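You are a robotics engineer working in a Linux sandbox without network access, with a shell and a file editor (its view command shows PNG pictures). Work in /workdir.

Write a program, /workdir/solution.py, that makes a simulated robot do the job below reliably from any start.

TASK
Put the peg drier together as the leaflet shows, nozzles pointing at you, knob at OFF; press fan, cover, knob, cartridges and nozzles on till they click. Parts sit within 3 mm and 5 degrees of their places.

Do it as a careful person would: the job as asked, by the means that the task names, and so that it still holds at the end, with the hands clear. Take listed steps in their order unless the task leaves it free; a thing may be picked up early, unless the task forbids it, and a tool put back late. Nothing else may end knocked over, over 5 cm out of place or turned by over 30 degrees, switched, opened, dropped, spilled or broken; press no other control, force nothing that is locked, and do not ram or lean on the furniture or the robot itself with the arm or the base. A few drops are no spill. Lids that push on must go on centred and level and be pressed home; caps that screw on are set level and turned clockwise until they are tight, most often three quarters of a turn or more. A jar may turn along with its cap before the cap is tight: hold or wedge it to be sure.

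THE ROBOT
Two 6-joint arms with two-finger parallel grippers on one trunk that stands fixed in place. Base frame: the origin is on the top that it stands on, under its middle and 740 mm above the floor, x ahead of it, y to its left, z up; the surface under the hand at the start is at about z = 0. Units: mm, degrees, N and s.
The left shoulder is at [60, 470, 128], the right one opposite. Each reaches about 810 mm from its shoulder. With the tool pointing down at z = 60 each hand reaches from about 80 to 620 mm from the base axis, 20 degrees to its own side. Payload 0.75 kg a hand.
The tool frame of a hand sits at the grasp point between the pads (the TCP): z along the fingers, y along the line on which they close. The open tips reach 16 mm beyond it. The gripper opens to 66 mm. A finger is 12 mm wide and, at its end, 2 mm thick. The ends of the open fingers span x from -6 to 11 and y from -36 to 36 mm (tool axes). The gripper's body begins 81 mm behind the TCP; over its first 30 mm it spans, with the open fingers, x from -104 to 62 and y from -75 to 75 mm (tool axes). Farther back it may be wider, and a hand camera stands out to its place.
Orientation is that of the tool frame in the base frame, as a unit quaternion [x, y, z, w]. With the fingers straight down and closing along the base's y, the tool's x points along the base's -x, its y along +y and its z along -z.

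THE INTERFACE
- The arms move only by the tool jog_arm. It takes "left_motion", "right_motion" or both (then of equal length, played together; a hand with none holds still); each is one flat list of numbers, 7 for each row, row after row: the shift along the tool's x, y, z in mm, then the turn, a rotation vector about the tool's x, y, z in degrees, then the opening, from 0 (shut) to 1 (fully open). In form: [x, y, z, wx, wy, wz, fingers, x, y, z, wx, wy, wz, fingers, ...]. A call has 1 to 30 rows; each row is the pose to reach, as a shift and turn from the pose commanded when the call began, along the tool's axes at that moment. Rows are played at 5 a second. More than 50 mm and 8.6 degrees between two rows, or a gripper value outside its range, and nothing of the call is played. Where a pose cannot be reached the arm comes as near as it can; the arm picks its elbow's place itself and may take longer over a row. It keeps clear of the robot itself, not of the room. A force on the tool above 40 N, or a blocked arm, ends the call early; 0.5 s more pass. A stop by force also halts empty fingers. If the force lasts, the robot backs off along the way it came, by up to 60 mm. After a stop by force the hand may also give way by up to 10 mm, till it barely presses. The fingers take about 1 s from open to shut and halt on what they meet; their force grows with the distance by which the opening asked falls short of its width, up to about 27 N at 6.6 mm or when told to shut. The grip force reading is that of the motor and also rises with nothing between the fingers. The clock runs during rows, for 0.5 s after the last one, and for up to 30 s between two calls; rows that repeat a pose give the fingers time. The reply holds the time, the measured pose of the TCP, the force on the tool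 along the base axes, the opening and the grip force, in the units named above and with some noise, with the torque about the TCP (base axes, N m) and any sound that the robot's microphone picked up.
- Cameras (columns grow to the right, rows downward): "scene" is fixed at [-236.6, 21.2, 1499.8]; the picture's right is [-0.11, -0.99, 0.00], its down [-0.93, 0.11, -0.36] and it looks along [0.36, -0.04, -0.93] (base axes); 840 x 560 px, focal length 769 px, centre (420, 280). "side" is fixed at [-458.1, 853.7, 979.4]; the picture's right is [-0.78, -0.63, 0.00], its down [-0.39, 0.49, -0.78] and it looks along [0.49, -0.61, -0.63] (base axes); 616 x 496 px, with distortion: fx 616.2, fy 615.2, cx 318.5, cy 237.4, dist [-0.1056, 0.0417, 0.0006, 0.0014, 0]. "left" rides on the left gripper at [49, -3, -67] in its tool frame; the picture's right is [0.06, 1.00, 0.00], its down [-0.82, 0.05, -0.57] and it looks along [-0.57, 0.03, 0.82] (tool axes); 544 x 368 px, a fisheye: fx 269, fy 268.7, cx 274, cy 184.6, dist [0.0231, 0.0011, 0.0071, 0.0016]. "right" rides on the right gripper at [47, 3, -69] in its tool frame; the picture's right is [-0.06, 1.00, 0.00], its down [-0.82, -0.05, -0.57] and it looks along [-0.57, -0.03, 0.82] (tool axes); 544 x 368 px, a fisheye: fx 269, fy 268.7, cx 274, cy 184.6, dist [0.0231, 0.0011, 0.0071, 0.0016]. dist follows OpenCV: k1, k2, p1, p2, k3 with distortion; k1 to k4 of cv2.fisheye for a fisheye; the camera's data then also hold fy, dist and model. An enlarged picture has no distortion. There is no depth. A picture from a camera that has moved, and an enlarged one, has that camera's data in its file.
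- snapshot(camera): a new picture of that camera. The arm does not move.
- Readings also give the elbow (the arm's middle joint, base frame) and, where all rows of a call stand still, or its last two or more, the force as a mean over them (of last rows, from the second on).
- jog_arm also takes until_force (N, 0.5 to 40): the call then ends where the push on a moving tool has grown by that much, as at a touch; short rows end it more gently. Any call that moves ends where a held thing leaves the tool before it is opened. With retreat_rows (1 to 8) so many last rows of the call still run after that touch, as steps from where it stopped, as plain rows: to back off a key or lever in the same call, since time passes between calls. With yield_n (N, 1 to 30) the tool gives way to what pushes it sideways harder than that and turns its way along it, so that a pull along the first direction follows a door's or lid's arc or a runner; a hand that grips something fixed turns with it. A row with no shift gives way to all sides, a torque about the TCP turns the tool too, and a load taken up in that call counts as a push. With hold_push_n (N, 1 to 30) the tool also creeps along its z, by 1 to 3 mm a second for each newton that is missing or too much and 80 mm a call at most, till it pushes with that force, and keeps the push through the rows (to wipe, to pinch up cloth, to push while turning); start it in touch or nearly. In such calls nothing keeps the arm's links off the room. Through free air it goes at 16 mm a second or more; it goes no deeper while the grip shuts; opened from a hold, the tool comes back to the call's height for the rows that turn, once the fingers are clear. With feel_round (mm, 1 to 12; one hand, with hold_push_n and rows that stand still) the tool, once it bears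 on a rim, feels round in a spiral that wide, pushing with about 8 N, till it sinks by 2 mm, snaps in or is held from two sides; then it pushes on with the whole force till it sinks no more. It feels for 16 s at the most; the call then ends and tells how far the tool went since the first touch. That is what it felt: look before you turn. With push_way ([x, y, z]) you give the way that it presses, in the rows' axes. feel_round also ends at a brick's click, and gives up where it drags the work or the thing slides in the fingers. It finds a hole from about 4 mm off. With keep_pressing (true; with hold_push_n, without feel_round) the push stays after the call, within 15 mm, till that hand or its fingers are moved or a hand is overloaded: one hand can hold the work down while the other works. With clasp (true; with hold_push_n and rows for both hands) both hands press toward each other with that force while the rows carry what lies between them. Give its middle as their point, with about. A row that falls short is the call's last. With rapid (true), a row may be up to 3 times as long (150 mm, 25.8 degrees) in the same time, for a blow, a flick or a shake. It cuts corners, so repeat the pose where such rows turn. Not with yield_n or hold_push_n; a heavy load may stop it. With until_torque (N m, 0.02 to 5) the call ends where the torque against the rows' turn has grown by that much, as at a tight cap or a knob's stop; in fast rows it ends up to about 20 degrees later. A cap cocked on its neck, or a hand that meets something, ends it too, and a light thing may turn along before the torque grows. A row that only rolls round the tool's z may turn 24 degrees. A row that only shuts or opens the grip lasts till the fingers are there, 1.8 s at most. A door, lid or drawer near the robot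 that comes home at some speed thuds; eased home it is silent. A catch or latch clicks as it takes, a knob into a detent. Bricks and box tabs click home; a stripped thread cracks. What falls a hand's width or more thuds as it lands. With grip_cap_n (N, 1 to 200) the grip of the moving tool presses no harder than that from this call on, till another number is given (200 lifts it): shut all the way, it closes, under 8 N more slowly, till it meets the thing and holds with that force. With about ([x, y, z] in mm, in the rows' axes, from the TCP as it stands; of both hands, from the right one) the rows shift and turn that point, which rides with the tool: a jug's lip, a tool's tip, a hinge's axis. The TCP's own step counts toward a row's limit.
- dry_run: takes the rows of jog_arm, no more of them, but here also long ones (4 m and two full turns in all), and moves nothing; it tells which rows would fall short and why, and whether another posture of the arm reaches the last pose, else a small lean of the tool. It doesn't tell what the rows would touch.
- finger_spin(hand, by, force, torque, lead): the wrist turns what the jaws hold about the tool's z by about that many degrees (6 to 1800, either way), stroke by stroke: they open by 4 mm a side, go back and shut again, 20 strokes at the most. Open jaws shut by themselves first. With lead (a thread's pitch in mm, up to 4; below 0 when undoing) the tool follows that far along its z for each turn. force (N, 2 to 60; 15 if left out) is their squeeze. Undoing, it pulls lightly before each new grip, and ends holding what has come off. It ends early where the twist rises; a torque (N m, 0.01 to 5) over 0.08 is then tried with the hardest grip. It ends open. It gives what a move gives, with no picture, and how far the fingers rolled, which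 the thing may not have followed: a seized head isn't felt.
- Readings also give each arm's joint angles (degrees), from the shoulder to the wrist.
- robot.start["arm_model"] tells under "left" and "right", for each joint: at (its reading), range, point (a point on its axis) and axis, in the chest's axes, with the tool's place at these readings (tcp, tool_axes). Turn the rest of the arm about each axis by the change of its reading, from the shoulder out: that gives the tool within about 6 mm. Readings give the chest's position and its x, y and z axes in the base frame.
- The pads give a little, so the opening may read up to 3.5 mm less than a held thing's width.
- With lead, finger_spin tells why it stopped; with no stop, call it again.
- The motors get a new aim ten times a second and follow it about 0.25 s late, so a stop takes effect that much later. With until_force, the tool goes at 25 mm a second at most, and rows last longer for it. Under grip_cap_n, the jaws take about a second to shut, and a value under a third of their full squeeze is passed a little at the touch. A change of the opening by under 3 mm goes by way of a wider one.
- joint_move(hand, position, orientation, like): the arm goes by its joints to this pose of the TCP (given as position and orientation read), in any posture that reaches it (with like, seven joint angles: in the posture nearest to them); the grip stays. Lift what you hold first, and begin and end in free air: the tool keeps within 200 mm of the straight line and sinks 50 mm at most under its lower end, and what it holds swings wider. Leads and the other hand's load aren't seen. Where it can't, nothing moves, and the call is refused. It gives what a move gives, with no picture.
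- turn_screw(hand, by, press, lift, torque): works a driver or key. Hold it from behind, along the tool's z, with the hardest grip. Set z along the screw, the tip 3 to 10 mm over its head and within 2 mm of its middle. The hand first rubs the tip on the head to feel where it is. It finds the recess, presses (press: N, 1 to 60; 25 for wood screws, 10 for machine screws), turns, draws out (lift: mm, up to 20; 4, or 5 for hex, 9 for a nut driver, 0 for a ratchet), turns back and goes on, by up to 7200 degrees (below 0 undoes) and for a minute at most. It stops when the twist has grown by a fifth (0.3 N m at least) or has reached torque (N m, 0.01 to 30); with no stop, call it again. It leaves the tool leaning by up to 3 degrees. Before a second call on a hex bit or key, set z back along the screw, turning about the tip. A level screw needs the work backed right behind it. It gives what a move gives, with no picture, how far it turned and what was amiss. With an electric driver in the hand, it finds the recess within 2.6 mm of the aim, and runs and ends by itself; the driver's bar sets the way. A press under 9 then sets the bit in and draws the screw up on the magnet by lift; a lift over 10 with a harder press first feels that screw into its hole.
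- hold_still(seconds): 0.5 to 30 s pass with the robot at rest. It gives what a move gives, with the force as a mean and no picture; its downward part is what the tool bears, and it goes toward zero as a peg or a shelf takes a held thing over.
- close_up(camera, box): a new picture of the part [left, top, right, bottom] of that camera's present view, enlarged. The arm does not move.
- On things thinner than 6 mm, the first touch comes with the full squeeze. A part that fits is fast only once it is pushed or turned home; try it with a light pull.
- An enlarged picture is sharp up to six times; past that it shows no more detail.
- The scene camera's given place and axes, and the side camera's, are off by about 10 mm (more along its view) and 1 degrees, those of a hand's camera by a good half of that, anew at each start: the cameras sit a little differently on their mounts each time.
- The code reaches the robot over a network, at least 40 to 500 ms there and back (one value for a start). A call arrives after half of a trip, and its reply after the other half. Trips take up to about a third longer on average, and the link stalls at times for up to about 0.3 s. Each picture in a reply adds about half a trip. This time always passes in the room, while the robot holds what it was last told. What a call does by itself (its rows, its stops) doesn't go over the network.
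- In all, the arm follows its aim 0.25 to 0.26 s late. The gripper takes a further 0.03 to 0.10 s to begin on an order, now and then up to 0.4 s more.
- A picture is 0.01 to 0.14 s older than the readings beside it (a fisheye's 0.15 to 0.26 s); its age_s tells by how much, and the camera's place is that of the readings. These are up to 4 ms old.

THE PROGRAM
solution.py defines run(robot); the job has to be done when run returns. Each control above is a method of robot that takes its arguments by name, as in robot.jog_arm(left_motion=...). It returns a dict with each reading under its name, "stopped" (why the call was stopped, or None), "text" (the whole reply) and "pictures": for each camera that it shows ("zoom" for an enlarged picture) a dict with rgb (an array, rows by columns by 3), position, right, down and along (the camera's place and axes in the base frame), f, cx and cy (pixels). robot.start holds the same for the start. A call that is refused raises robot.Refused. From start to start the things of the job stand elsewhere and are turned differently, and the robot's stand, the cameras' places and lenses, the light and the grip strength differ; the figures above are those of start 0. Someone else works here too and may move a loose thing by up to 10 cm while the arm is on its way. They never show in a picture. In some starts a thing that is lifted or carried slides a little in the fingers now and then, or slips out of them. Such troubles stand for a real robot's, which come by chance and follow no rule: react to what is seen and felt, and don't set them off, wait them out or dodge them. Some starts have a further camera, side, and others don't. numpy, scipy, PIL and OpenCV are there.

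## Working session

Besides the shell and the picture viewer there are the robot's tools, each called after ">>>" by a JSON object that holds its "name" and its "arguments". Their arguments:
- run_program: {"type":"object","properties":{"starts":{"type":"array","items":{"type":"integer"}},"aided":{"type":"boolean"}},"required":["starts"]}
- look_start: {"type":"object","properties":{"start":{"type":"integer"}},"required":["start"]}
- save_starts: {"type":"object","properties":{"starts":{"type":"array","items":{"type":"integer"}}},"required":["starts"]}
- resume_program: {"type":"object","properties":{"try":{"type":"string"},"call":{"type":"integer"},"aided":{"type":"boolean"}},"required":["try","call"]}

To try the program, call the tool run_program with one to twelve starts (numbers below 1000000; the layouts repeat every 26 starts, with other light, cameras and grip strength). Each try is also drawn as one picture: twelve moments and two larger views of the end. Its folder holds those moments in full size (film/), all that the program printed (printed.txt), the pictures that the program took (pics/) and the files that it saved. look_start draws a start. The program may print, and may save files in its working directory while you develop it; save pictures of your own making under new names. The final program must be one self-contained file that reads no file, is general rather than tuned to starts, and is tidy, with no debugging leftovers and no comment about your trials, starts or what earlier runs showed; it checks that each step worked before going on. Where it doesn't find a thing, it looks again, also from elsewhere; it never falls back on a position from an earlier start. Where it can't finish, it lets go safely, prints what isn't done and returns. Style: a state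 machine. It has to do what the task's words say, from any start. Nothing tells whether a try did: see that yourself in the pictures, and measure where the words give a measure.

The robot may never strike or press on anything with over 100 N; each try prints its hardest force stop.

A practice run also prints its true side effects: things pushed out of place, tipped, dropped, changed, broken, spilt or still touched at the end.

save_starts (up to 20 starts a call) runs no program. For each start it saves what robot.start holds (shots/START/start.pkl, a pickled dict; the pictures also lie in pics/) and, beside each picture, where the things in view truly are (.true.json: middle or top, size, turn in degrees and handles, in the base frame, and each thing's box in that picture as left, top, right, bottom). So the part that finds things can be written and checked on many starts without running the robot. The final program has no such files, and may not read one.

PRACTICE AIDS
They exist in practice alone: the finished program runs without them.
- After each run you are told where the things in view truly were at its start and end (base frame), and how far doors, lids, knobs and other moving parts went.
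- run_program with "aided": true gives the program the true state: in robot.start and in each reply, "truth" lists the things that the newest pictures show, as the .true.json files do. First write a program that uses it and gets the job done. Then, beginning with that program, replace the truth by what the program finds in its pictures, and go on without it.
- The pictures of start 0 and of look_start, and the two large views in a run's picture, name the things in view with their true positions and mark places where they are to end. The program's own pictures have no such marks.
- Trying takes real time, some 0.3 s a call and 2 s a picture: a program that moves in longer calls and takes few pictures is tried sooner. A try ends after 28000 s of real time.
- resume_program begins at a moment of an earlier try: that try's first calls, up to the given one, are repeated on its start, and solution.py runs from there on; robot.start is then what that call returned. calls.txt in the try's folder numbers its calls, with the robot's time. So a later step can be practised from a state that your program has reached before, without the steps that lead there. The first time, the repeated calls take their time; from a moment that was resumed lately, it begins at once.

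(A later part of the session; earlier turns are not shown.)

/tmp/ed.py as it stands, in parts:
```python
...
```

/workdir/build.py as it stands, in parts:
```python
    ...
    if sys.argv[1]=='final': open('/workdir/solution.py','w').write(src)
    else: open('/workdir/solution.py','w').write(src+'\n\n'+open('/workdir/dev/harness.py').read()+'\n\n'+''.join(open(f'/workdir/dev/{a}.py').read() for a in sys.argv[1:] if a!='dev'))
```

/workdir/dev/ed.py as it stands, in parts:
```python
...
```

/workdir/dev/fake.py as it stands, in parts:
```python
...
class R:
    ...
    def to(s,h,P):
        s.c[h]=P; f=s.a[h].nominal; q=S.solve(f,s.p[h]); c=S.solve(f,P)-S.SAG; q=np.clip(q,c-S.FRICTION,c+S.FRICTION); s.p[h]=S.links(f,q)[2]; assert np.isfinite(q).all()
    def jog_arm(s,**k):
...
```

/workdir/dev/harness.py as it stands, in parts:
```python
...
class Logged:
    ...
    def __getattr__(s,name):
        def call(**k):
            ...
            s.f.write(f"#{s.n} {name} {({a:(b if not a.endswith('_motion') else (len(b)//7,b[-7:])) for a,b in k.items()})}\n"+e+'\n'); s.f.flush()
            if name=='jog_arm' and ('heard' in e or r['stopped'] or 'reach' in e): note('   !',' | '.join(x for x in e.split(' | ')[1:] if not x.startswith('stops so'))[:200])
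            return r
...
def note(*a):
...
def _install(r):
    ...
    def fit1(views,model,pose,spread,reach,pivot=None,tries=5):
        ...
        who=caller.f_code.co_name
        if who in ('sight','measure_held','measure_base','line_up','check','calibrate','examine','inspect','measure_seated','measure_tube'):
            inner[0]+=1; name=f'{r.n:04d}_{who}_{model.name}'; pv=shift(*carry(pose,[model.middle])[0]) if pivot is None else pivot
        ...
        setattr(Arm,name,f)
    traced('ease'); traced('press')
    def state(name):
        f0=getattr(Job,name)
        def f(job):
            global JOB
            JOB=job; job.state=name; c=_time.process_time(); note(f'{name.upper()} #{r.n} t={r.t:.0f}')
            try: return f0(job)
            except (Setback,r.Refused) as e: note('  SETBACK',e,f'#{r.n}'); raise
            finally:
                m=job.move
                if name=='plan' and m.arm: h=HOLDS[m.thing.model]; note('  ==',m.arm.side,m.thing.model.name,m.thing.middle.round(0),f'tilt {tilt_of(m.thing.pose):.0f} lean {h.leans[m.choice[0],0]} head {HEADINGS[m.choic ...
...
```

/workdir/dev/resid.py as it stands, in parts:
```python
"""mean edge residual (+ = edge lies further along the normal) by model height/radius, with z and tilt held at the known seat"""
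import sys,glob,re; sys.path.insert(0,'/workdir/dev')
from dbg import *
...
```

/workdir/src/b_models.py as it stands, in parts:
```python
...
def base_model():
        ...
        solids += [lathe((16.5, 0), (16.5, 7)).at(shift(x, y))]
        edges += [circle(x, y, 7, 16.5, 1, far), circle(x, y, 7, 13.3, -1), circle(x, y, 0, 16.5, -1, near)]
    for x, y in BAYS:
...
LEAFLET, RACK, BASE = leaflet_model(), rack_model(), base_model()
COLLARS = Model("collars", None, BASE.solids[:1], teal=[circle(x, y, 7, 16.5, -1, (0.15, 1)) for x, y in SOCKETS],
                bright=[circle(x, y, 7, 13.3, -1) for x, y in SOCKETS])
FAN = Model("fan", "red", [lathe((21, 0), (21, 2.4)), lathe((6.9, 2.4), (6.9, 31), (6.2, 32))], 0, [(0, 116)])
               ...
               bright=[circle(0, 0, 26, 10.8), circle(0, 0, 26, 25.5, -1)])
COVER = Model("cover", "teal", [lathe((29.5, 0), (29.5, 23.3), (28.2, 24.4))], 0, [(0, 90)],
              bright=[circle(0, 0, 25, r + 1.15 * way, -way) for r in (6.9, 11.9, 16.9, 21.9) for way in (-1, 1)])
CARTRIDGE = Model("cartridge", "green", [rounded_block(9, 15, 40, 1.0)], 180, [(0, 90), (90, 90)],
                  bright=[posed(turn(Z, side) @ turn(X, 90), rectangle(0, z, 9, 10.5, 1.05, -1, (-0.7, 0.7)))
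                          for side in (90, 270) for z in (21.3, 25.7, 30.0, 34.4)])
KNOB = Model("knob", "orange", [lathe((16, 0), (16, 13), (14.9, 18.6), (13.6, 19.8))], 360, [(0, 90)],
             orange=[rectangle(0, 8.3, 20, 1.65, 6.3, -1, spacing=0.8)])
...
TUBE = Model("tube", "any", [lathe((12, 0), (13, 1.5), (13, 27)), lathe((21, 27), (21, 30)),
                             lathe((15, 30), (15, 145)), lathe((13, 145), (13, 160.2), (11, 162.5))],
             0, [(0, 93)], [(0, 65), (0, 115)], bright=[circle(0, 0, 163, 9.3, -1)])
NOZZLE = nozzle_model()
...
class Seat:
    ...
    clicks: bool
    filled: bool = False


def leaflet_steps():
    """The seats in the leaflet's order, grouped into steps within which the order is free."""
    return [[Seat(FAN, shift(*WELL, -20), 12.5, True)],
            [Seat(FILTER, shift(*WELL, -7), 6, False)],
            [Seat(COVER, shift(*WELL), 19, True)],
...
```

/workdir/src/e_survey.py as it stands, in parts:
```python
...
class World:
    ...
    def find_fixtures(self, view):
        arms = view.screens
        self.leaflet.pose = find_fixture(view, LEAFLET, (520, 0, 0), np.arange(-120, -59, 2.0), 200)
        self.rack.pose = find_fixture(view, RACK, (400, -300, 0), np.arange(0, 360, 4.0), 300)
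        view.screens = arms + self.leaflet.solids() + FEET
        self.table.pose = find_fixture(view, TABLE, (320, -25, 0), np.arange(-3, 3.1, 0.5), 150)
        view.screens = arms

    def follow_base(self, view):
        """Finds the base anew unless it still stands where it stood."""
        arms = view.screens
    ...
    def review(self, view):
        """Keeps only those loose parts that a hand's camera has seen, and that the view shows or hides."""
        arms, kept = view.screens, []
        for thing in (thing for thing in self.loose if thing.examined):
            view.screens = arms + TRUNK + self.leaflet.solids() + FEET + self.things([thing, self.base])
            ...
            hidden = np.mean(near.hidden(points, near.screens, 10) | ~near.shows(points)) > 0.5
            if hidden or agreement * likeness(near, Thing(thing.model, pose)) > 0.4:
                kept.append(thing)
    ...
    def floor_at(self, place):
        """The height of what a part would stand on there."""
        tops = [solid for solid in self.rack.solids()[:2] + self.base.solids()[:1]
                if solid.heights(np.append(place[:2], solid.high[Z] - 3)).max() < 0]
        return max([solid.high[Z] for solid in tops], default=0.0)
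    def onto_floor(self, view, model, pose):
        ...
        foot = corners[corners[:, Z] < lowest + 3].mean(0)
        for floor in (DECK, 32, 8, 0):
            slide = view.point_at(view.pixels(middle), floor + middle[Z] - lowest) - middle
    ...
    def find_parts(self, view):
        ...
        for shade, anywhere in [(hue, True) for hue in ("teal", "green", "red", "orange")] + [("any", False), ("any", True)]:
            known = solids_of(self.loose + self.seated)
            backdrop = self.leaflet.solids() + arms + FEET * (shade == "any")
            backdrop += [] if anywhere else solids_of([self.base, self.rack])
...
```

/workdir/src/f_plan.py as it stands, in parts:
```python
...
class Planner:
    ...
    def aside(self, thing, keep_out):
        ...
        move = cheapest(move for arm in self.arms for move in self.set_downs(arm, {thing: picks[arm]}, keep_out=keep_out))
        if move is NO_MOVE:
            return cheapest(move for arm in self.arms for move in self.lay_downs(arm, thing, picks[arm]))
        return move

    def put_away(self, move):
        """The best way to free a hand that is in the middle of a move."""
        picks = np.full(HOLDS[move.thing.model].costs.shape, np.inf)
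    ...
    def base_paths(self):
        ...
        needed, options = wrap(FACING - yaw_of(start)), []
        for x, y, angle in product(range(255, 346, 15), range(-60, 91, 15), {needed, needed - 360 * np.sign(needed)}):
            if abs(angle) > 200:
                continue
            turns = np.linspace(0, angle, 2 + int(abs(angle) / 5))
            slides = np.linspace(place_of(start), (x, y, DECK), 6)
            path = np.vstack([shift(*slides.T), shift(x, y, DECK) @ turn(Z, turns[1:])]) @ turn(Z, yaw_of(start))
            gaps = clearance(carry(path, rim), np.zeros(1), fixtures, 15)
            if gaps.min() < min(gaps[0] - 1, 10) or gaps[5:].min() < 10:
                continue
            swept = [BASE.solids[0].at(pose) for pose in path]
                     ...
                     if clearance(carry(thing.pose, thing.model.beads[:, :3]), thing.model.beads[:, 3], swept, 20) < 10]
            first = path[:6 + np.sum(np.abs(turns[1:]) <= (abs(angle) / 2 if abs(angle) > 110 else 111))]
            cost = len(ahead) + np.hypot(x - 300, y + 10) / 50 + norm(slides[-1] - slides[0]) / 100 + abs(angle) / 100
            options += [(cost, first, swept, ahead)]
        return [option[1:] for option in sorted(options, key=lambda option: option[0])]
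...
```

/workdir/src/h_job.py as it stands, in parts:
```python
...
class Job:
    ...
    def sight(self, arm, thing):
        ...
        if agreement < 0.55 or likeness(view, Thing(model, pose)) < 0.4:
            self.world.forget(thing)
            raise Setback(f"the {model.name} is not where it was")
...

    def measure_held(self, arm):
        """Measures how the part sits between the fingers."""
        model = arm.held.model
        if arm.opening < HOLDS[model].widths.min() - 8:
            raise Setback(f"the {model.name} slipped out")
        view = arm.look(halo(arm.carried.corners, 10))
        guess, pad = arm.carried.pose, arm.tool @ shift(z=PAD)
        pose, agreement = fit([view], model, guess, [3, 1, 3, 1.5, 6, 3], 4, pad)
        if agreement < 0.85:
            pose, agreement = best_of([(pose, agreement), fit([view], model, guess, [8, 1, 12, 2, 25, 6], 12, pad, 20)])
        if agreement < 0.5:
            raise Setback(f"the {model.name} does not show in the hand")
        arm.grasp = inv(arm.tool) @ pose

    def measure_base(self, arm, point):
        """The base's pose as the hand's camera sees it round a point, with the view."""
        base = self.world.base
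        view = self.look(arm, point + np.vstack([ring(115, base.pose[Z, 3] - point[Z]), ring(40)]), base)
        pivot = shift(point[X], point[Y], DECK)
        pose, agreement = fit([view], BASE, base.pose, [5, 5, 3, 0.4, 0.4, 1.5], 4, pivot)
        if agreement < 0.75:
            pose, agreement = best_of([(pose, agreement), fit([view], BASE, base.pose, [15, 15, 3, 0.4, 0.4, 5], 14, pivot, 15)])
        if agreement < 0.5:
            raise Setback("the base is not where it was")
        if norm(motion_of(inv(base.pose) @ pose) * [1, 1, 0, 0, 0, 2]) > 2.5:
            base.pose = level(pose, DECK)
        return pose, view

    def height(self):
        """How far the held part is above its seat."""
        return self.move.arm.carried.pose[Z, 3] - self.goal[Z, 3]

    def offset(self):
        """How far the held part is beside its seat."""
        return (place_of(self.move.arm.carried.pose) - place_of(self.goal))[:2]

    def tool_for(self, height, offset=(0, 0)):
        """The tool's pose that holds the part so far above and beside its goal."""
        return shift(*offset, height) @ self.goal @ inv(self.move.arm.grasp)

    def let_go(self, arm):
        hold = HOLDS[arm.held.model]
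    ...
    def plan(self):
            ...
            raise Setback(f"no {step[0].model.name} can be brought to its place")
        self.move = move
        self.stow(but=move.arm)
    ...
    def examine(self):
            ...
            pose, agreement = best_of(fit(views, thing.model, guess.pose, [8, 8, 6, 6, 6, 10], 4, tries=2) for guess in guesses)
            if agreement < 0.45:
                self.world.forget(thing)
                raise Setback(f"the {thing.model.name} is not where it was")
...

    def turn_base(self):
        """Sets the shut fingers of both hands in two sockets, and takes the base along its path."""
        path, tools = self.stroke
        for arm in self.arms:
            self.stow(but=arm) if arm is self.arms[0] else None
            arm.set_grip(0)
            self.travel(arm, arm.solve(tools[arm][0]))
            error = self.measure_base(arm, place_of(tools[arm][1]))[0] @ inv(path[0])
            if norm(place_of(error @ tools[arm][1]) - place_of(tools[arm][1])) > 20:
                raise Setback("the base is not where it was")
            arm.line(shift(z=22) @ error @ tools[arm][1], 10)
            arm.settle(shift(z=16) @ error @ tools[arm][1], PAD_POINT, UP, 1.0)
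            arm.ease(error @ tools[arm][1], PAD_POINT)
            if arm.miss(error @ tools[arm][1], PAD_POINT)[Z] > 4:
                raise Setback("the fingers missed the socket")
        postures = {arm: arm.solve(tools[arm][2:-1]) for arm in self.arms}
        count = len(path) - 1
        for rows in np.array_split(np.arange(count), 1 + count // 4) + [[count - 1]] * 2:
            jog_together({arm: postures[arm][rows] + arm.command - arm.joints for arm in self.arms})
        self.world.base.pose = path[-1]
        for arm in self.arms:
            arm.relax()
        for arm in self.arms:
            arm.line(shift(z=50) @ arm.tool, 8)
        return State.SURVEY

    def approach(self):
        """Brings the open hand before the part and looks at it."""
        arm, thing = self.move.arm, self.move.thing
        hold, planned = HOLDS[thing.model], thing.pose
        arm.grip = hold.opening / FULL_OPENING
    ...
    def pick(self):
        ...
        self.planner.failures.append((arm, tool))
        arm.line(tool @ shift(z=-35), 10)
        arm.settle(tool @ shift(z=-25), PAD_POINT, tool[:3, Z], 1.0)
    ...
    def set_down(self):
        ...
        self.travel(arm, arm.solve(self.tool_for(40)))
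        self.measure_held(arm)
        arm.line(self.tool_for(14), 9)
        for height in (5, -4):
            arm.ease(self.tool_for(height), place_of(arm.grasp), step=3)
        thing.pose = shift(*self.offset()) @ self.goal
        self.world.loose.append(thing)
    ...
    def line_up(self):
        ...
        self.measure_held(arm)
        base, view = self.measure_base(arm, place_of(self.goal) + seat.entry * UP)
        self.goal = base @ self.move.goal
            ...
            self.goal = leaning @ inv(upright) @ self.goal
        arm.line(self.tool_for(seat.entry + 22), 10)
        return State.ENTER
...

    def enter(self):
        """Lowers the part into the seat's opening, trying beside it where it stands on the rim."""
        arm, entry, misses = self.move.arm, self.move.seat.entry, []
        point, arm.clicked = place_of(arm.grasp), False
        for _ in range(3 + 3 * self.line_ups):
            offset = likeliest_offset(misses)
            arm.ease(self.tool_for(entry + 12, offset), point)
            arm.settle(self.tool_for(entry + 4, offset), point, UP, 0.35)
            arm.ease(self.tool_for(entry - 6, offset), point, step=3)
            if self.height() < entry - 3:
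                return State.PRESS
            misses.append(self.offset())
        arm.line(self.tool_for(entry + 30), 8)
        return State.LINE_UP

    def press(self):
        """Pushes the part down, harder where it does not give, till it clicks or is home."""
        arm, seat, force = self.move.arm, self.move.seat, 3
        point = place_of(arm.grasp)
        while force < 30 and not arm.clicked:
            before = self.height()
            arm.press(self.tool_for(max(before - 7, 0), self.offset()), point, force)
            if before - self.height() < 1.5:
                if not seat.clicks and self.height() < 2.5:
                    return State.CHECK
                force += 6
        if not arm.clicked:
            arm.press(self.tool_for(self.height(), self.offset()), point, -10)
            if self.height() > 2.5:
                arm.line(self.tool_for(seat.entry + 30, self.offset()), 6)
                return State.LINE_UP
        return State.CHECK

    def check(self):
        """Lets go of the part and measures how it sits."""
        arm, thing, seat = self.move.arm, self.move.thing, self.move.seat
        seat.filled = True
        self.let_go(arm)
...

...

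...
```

```bash
cd /workdir; export OMP_NUM_THREADS=1; cp -r src /workdir/dev/src_ctx6; python - <<'E'
import sys; sys.path.insert(0,'/workdir/dev')
from ed import sub
f='src/b_models.py'
sub(f,'lathe((16, 0), (16, 13), (14.9, 18.6), (13.6, 19.8))','lathe((16.1, 0), (16.1, 14.5), (15.4, 19), (14, 20))')
sub(f,'rounded_block(9, 15, 40, 1.0)','rounded_block(9.05, 15.05, 40, 0.6)')
sub(f,'lathe((29.5, 0), (29.5, 23.3), (28.2, 24.4))','lathe((29.55, 0), (29.55, 23.7), (28.6, 24.6))')
sub(f,'circle(0, 0, 163, 9.3, -1)','circle(0, 0, 163, 9.4, -1)')
sub(f,'lathe((15, 30), (15, 145)), lathe((13, 145), (13, 160.2), (11, 162.5))','lathe((15.05, 30), (15.05, 145)), lathe((13.05, 145), (13.05, 160.2), (11, 162.5))')
sub(f,'circle(x, y, 7, 13.3, -1), circle(x, y, 0, 16.5, -1, near)]','circle(x, y, 7, 13.3, -1, (-0.3, 1)), circle(x, y, 0, 16.5, -1, near)]')
sub(f,'''COLLARS = Model("collars", None, BASE.solids[:1], teal=[circle(x, y, 7, 16.5, -1, (0.15, 1)) for x, y in SOCKETS],
                bright=[circle(x, y, 7, 13.3, -1) for x, y in SOCKETS])''','''COLLAR = Model("collar", None, [lathe((16.5, 0), (16.5, 7))], 0, teal=[circle(0, 0, 7, 16.5, -1, (0.15, 1))],
               bright=[circle(0, 0, 7, 13.3, -1, (-0.3, 1))])''')
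E
python build.py dev; python dev/resid.py 017 knob cover cartridge tube; python - <<'E'
import json,glob
t=json.load(open(glob.glob('/workdir/shots/0/pics/*scene*.true.json')[0]))
for o in t: print(o['name'],o['size'],end='; ')
E
```

```text
knob 4 0.89 z0r16:+0.08±0.02(4) z4r16:+0.18±0.12(4) z8r16:+0.24±0.13(4) z12r16:+0.34±0.09(4) z16r16:+0.54±0.06(4) z20r2:-0.23±0.12(4) z20r5:-0.01±0.04(4) z20r8:+0.00±0.04(4) z20r11:-0.00±0.04(4) z20r15:+0.25±0.06(4)
cover 4 0.99 z24r6:-0.04±0.02(4) z24r8:-0.05±0.03(4) z24r11:-0.01±0.03(4) z24r13:-0.01±0.03(4) z24r16:+0.03±0.04(4) z24r18:+0.03±0.05(4) z24r21:+0.07±0.06(4) z24r23:+0.06±0.07(4) z24r29:+0.23±0.11(4) z24r30:+0.15±0.13(4)
cartridge 8 0.96 z16r0:+0.08±0.06(3) z20r0:+0.06±0.06(3) z24r0:+0.07±0.05(3) z28r0:+0.11±0.01(3) z32r0:+0.11±0.04(3) z36r0:+0.10±0.04(4) z40r0:+0.16±0.10(8)
tube 21 0.94 z50r15:+0.32±0.50(4) z60r15:+0.05±0.03(6) z70r15:+0.06±0.05(11) z80r15:+0.02±0.05(13) z90r15:+0.01±0.07(14) z100r15:+0.03±0.08(15) z110r15:+0.04±0.09(17) z120r15:+0.03±0.09(16) z130r15:+0.01±0.12(17) z140r15:-0.01±0.10(21) z150r13:-0.01±0.20(6) z150r15:-0.02±0.05(5) z160r9:+0.02±0.05(21) z160r11:-0.41±0.55(6) z160r13:+0.11±0.06(20)Traceback (most recent call last):
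  File "<stdin>", line 3, in <module>
TypeError: string indices must be integers, not 'str'
```

```bash
cd /workdir; export OMP_NUM_THREADS=1; cat > /tmp/e1.py <<'E'
import sys; sys.path.insert(0,'/workdir/dev')
from ed import sub
sub('src/b_models.py','lathe((16.1, 0), (16.1, 14.5), (15.4, 19), (14, 20))','lathe((16.25, 0), (16.4, 16), (15.6, 19), (14.2, 20))')
f='src/h_job.py'; s=open(f).read()
def swap(start,end,new):
    global s
    i=s.index(start); j=s.index(end,i); s=s[:i]+new+s[j:]
swap('    def measure_held(self','    def height(self)','''    def measure_held(self, arm):
        """Measures how the part sits between the fingers, searching widely if it has slid."""
        model = arm.held.model
        if arm.opening < HOLDS[model].widths.min() - 8:
            raise Setback(f"the {model.name} slipped out")
        agreement = self.fit_held(arm, 10, [(0, 0)], [1.5, 2, 1.5, 1, 4, 3], 4)
        if agreement < 0.8:
            grasp, slips = arm.grasp, product(range(-36, 37, 9), np.array([0, -0.1, 0.1, -0.2, 0.2]) * model.height)
            self.fit_held(arm, 35, slips, [6, 2, 6, 1, 8, 6], 8)
            better = self.fit_held(arm, 10, [(0, 0)], [3, 2, 3, 1, 4, 3], 4)
            arm.grasp, agreement = best_of([(grasp, agreement + 0.08), (arm.grasp, better)])
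        if agreement < 0.55:
            raise Setback(f"the {model.name} does not show in the hand")

    def fit_held(self, arm, border, slips, spread, reach):
        """Fits the held part to a new picture, starting from each slip: a turn in the pads and a slide along it."""
        view = arm.look(halo(arm.carried.corners, border))
        pad = arm.tool @ shift(z=PAD)
        guesses = [pad @ turn(Y, angle) @ inv(pad) @ arm.carried.pose @ shift(z=slide) for angle, slide in slips]
        pose, agreement = best_of(fit([view], arm.held.model, guess, spread, reach, pad, 1 + 5 // len(guesses))
                                  for guess in guesses)
        arm.grasp = inv(arm.tool) @ pose
        return agreement

    def measure_base(self, arm, point):
        """The base's pose as the hand's camera sees it round a point."""
        base, pivot = self.world.base, shift(point[X], point[Y], DECK)
        view = self.look(arm, np.vstack([carry(pivot, ring(115)), point + ring(40)]), base)
        pose, agreement = fit([view], BASE, base.pose, [3, 3, 0.4, 0.2, 0.2, 0.8], 4, pivot)
        if agreement < 0.75:
            pose, agreement = best_of([(pose, agreement + 0.1),
                                       fit([view], BASE, base.pose, [15, 15, 0.4, 0.2, 0.2, 5], 14, pivot, 15)])
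        if agreement < 0.65:
            raise Setback("the base is not where it was")
        if norm(motion_of(inv(base.pose) @ pose) * [1, 1, 0, 0, 0, 2]) > 4:
            base.pose = level(pose, DECK)
        return pose

    def measure_seat(self, arm, seat):
        """The base's pose, bent so that the seat's opening lies where the hand's camera sees it."""
        world = self.world
        spot = world.base.pose @ shift(*place_of(seat.pose)[:2])
        mouth = shift(z=seat.pose[Z, 3] + seat.entry) @ spot
        if seat.model not in (TUBE, NOZZLE):
            return self.measure_base(arm, place_of(mouth))
        model, guess, tilt = (COLLAR, spot, 0.1) if seat.model is TUBE else (TUBE, shift(z=-20) @ spot, 0.6)
        view = arm.look(carry(mouth, np.vstack([ring(40, 10), ring(40, -30)])))
        view.screens += arm.carried.solids() + solids_of(
            thing for thing in world.seated if norm((thing.middle - place_of(spot))[:2]) > 55)
        pose, agreement = fit([view], model, guess, [4, 4, 0.3, tilt, tilt, 0.1], 6, mouth, 12)
        if agreement < 0.55:
            raise Setback(f"the seat for the {seat.model.name} is not where it was")
        return pose @ inv(guess) @ world.base.pose

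''')
swap('    def let_go(self','    def let_go(self','''    def touch_down(self, arm, height):
        """Lowers the held part in small steps till it bears on something near this height, or is well past it."""
        stalls = 0
        while self.height() > height - 5 and stalls < (2 if self.height() < height + 4 else 4):
            before = self.height()
            arm.lower(1.5)
            stalls = stalls + 1 if before - self.height() < 0.5 else 0

''')
swap('        if move is NO_MOVE:\n            self.setbacks','        self.move = move','''        if move is NO_MOVE:
            self.setbacks += MOST_SETBACKS // 8
            for thing in [thing for thing in world.loose if thing.model is step[0].model]:
                world.forget(thing)
            raise Setback(f"no {step[0].model.name} can be brought to its place")
''')
swap('            if agreement < 0.45:\n                self.world.forget','                self.world.forget(thing)','''            if agreement * max(likeness(view, Thing(thing.model, pose)) for view in views) < 0.45:
''')
swap('    def turn_base(self','    def approach(self','''    def turn_base(self):
        """Sets the shut fingers of both hands in two sockets, and takes the base along its path."""
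        path, tools = self.stroke
        self.stow(but=self.arms[0])
        for arm in self.arms:
            arm.set_grip(0)
            self.travel(arm, arm.solve(tools[arm][0]))
            pin = self.measure_base(arm, place_of(tools[arm][1])) @ inv(path[0]) @ tools[arm][1]
            if norm(place_of(pin) - place_of(tools[arm][1])) > 20:
                raise Setback("the base is not where it was")
            arm.line(shift(z=28) @ pin, 10)
            arm.home_in(shift(z=11) @ pin, PAD_POINT, -UP, 1.0)
            arm.ease(pin, PAD_POINT)
            if arm.miss(pin, PAD_POINT)[Z] > 4:
                raise Setback("the fingers missed the socket")
        postures = {arm: arm.solve(shift(z=max(arm.tool[Z, 3] - tools[arm][1, Z, 3], 0)) @ tools[arm][1:-1])
                    for arm in self.arms}
        leads = {arm: arm.command - arm.joints for arm in self.arms}
        for index in [*range(len(path)), -1, -1]:
            jog_together({arm: np.linspace(arm.command, postures[arm][index] + leads[arm], 4)[1:] for arm in self.arms})
            for arm in self.arms:
                leads[arm] += 0.5 * (postures[arm][index] - arm.joints)
        self.world.base.pose = path[-1]
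        for arm in self.arms:
            arm.relax()
        for arm in self.arms:
            arm.line(shift(z=50) @ arm.tool, 8)
        return State.SURVEY

''')
swap('        arm.line(tool @ shift(z=-35), 10)','        arm.set_grip(0)','''        arm.line(tool @ shift(z=-36), 10)
        arm.home_in(tool @ shift(z=-16), PAD_POINT, tool[:3, Z], 1.0)
        arm.ease(tool @ shift(z=-8), PAD_POINT)
        arm.ease(tool, PAD_POINT)
''')
swap('        self.measure_held(arm)\n        arm.line(self.tool_for(14), 9)','        thing.pose = shift(*self.offset())','''        with suppress(Setback):
            self.measure_held(arm)
        arm.line(self.tool_for(14), 9)
        arm.ease(self.tool_for(5), place_of(arm.grasp))
        self.touch_down(arm, 0)
''')
swap('        base, view = self.measure_base(arm, place_of(self.goal) + seat','        arm.line(self.tool_for(seat.entry + 22), 10)','''        self.goal = self.measure_seat(arm, seat) @ self.move.goal
''')
swap('    def enter(self','    # -------- states: recovering','''    def enter(self):
        """Lowers the part into the seat's opening, trying beside it where it stands on the rim."""
        arm, entry, misses = self.move.arm, self.move.seat.entry, []
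        arm.clicked = False
        for _ in range(2 + 2 * self.line_ups):
            offset = likeliest_offset(misses)
            arm.ease(self.tool_for(entry + 16, offset), place_of(arm.grasp))
            if misses:
                self.measure_held(arm)
            arm.home_in(self.tool_for(entry, offset), place_of(arm.grasp), -UP, 0.35)
            self.touch_down(arm, entry)
            if self.height() < entry - 3 or arm.clicked:
                return State.PRESS
            misses.append(self.offset())
        arm.line(self.tool_for(entry + 30), 8)
        return State.LINE_UP

    def press(self):
        """Pushes the part down, harder where it does not give, till it clicks or is home."""
        arm, seat, force = self.move.arm, self.move.seat, 0
        point = place_of(arm.grasp)
        while force < (28 if seat.clicks else 14) and not arm.clicked:
            before = self.height()
            arm.press(self.tool_for(before - 3.5, self.offset()), point, force)
            if before - self.height() < 1:
                if not seat.clicks and force and self.height() < seat.slack:
                    break
                force += 5
        if not arm.clicked and self.height() > seat.slack:
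            arm.line(self.tool_for(seat.entry + 30, self.offset()), 6)
            return State.LINE_UP
        return State.CHECK

    def check(self):
        """Lets go of the part and measures how it sits."""
        arm, thing, seat, home = self.move.arm, self.move.thing, self.move.seat, self.goal
        self.let_go(arm)
        view = self.look(arm, halo(carry(home, seat.model.corners), 14), None)
        thing.pose, agreement = best_of(fit([view], seat.model, shift(z=height) @ home, [2, 2, 1, 2, 2, 4], 4, home, 6)
                                        for height in (0, seat.entry))
        error = motion_of(inv(home) @ thing.pose)
        seat.filled = bool(arm.clicked or agreement > 0.5 and abs(error[Z]) < seat.slack and norm(error[3:5]) < 4)
        if not seat.filled:
            self.world.loose.append(thing)
            raise Setback(f"the {seat.model.name} does not sit in its place")
        self.planner.failures.pop()
        return State.PLAN

''')
open(f,'w').write(s)
sub('src/b_models.py','''    filled: bool = False
''','''    filled: bool = False

    @property
    def slack(self):
        """The height up to which a part that goes no deeper counts as home."""
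        return min(self.entry / 2, 8)
''')
f='src/f_plan.py'
sub(f,'''        for x, y, angle in product(range(255, 346, 15), range(-60, 91, 15), {needed, needed - 360 * np.sign(needed)}):
            if abs(angle) > 200:
                continue
            turns = np.linspace(0, angle, 2 + int(abs(angle) / 5))
            slides = np.linspace(place_of(start), (x, y, DECK), 6)
            path = np.vstack([shift(*slides.T), shift(x, y, DECK) @ turn(Z, turns[1:])]) @ turn(Z, yaw_of(start))
            gaps = clearance(carry(path, rim), np.zeros(1), fixtures, 15)
            if gaps.min() < min(gaps[0] - 1, 10) or gaps[5:].min() < 10:
                continue''','''        angles = [angle + 3 * np.sign(angle) for angle in (needed, needed - 360 * np.sign(needed)) if abs(angle) < 200]
        for x, y, angle, wait in product(range(255, 346, 15), range(-60, 91, 15), angles, (0, 3, 6)):
            turns = np.append(np.zeros(wait), np.linspace(0, angle, 8 + int(abs(angle) / 7)))
            slide = np.array([x, y, DECK]) - place_of(start)
            path = shift(*np.outer(slide, np.minimum(np.arange(len(turns)) / 7, 1))) @ start @ turn(Z, turns)
            gaps = clearance(carry(path, rim), np.zeros(1), fixtures, 15)
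            if gaps.min() < min(gaps[0] - 1, 10) or gaps[7:].min() < 10:
                continue''')
sub(f,'''            first = path[:6 + np.sum(np.abs(turns[1:]) <= (abs(angle) / 2 if abs(angle) > 110 else 111))]
            cost = len(ahead) + np.hypot(x - 300, y + 10) / 50 + norm(slides[-1] - slides[0]) / 100 + abs(angle) / 100
''','''            first = path[np.abs(turns) <= (abs(angle) / 2 if abs(angle) > 110 else 111)]
            cost = len(ahead) + np.hypot(x - 300, y + 10) / 50 + norm(slide) * (1 + wait / 3) / 100 + abs(angle) / 100
''')
f='src/e_survey.py'
sub(f,'''        arms = view.screens
        view.screens = arms + solids_of(self.seated)
        pose, agreement = fit([view], BASE, self.base.pose, [5, 5, 0.3, 0.1, 0.1, 2], 5)
        view.screens = arms
        if agreement < 0.5:
            self.base.pose = level(find_base(view), DECK)
        elif norm(motion_of(inv(self.base.pose) @ pose)) > 3:
            self.base.pose = level(pose, DECK)
''','''        pose, agreement = self.fit_base(view, self.base.pose)
        if agreement < 0.85:
            found = level(find_base(view), DECK)
            guesses = [found, found @ turn(Z, 180)] if self.seated else [found]
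            pose, agreement = best_of([(pose, agreement)] + [self.fit_base(view, guess) for guess in guesses])
        if norm(motion_of(inv(self.base.pose) @ pose)) > 3:
            self.base.pose = level(pose, DECK)

    def fit_base(self, view, guess):
        arms = view.screens
        view.screens = arms + solids_of(Thing(seat.model, guess @ seat.pose) for seat in self.seats if seat.filled)
        found = fit([view], BASE, guess, [5, 5, 0.3, 0.1, 0.1, 2], 5)
        view.screens = arms
        return found
''')
sub(f,'''        """Keeps only those loose parts that a hand's camera has seen, and that the view shows or hides."""''','''        """Keeps the loose parts that the view hides, and those that it shows where a hand's camera saw them."""''')
sub(f,'for thing in (thing for thing in self.loose if thing.examined):','for thing in self.loose:')
sub(f,'if hidden or agreement * likeness','if hidden or thing.examined and agreement * likeness')
sub(f,'''        tops = [solid for solid in self.rack.solids()[:2] + self.base.solids()[:1]
''','''        trays = solids_of(thing for thing in self.seated if thing.model is TRAY)
        tops = [solid for solid in self.rack.solids()[:2] + self.base.solids()[:1] + trays
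''')
sub(f,'for floor in (DECK, 32, 8, 0):','for floor in (DECK + TRAY.height, DECK, 32, 8, 0):')
sub(f,'''            known = solids_of(self.loose + self.seated)
''','''            known = solids_of(self.loose + [thing for thing in self.seated if thing.model is not TRAY or shade == "teal"])
''')
f='dev/harness.py'
sub(f,"'measure_seated','measure_tube'","'fit_held','measure_seat'")
sub(f,"if name=='jog_arm' and ('heard' in e or r['stopped'] or 'reach' in e):","if name=='jog_arm' and ('heard' in e or r['stopped'] or 'reach' in e):")
sub(f,"    traced('ease'); traced('press')\n","""    traced('ease'); traced('press')
    touch0=Job.touch_down; lower0=Arm.lower; hs=[]
    def lower1(arm,d):
        lower0(arm,d); hs.append(JOB.height())
    def touch1(job,arm,h):
        hs[:]=[job.height()]; o=job.offset(); n=r.n
        try: touch0(job,arm,h)
        finally: note(f'      touch({h}) #{n}-{r.n}',np.array(hs),'off',o,job.offset(),'F',np.array(r.last[arm.side+'_ft_force']).round(0))
    Arm.lower=lower1; Job.touch_down=touch1
""")
sub(f,"        if who in (","        if who=='fit_held' and tries==1: return out\n        if who in (")
f='dev/fake.py'
sub(f,"c=S.solve(f,P)-S.SAG; q=np.clip(q,c-S.FRICTION,c+S.FRICTION); s.p[h]=S.links(f,q)[2]; assert np.isfinite(q).all()","""c=S.solve(f,P); g=S.sag_of(c); c=c+g; fr=S.FRICTION+S.FRICTION_PER_LOAD*abs(g); q=np.clip(q,c-fr,c+fr); s.p[h]=S.links(f,q)[2]; assert np.isfinite(q).all()
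        J=getattr(S,'JOB',None)
        if J and J.state in('press','set_down') and J.move.arm.side==h and J.move.arm.held:
            d=(s.p[h]@J.move.arm.grasp)[2,3]-J.goal[2,3]
            if d<0: s.p[h]=S.shift(z=-d)@s.p[h]""")
E
python /tmp/e1.py && python build.py dev && for n in 10 18; do timeout 500 python dev/fake.py $n; cp /tmp/fake/log.txt /tmp/fake$n.txt; done
```

```text
The drier is put together.
calls 760 t=1070 cpu=41 setbacks 0
The drier is put together.
calls 911 t=1328 cpu=60 setbacks 0
```

```bash
cd /workdir; grep -c "" solution.py; grep -n "touch_down\|settle\|COLLARS" solution.py | head -20; grep -E "^TURN|touch" /tmp/fake10.txt | head -8; grep -E "^TURN|==" /tmp/fake18.txt | cut -c1-130 | head -14
```

```text
2108
1700:    def touch_down(self, arm, height):
1892:        self.touch_down(arm, 0)
1938:            self.touch_down(arm, entry)
2074:    touch0=Job.touch_down; lower0=Arm.lower; hs=[]
2081:    Arm.lower=lower1; Job.touch_down=touch1
      touch(0) #61-67 [ 5.   3.5  2.   0.5  0.  -0.   0. ] off [-0.1 -0.2] [-0.1 -0.2] F [0 0 0]
      touch(0) #84-90 [5.  3.5 2.  0.5 0.  0.  0. ] off [-0.1 -0.3] [-0.1 -0.2] F [0 0 0]
TURN_BASE #94 t=166
      touch(12.5) #158-166 [19.4 17.9 16.4 14.9 13.4 11.9 10.4  8.9  7.4] off [-0.1 -0.1] [-0.1 -0. ] F [0 0 0]
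      touch(6) #190-198 [12.9 11.4  9.9  8.4  6.9  5.4  3.9  2.4  0.9] off [ 0. -0.] [-0.  0.] F [0 0 0]
      touch(19) #220-229 [26.  24.5 23.  21.5 20.  18.5 17.  15.5 14.  12.5] off [-0.1 -0. ] [-0.1  0. ] F [0 0 0]
      touch(14) #255-263 [21.  19.5 18.  16.5 15.  13.5 12.  10.5  9. ] off [0. 0.] [-0.  -0.1] F [0 0 0]
      touch(14) #288-297 [21.  19.5 18.  16.5 15.  13.5 12.  10.5  9.   7.5] off [-0.  0.] [-0.1 -0.1] F [0 0 0]
  == left cover [215.  33.  12.] tilt 0 lean 0 head 330.0 cost 1.9 table [500. 480.   0.] cpu 2.9
  == right tube [ 493. -168.   48.] tilt 63 lean -48 head 345.0 cost 4.1 table [ 440. -570.    0.] cpu 3.9
  == right tube [ 493. -168.   48.] tilt 63 lean -48 head 345.0 cost 4.1 table [ 440. -570.    0.] cpu 3.8
  == right tube [ 440. -570.   81.] tilt 0 lean -48 head 345.0 cost 4.1 table [ 440. -570.    0.] cpu 1.8
TURN_BASE #109 t=202
  == right tube [ 440. -570.   81.] tilt 0 lean -48 head 345.0 cost 4.1 table [ 440. -570.    0.] cpu 1.2
TURN_BASE #157 t=290
  == left fan [218. 401.  16.] tilt 0 lean 12 head 330.0 cost -0.7 seat [  0.  45. -20.] cpu 0.1
  == left filter [544. 386.  13.] tilt 0 lean 12 head 210.0 cost -0.0 seat [ 0. 45. -7.] cpu 0.2
  == left cover [500. 480.  12.] tilt 0 lean 12 head 240.0 cost -1.1 seat [ 0. 45.  0.] cpu 0.2
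  == right cartridge [ 187. -149.   20.] tilt 0 lean 0 head 90.0 cost -1.9 seat [58.1 -4.5  0. ] cpu 0.4
  == right cartridge [ 543. -553.   20.] tilt 0 lean -12 head 270.0 cost 2.9 table [170.  15.   0.] cpu 1.0
  == left cartridge [170.  15.  20.] tilt 0 lean 0 head 90.0 cost -2.3 seat [-58.1  -4.5   0. ] cpu 0.2
  == right knob [ 233. -228.   10.] tilt 0 lean 0 head 195.0 cost 3.0 seat [  0. -52.   0.] cpu 0.3
```

```bash
cd /workdir
df -h /workdir | tail -1; du -sh runs | tail -1; python build.py dev
```

```text
/dev/vda        252G  4.0G   78G   5% /
2.2G	runs
```

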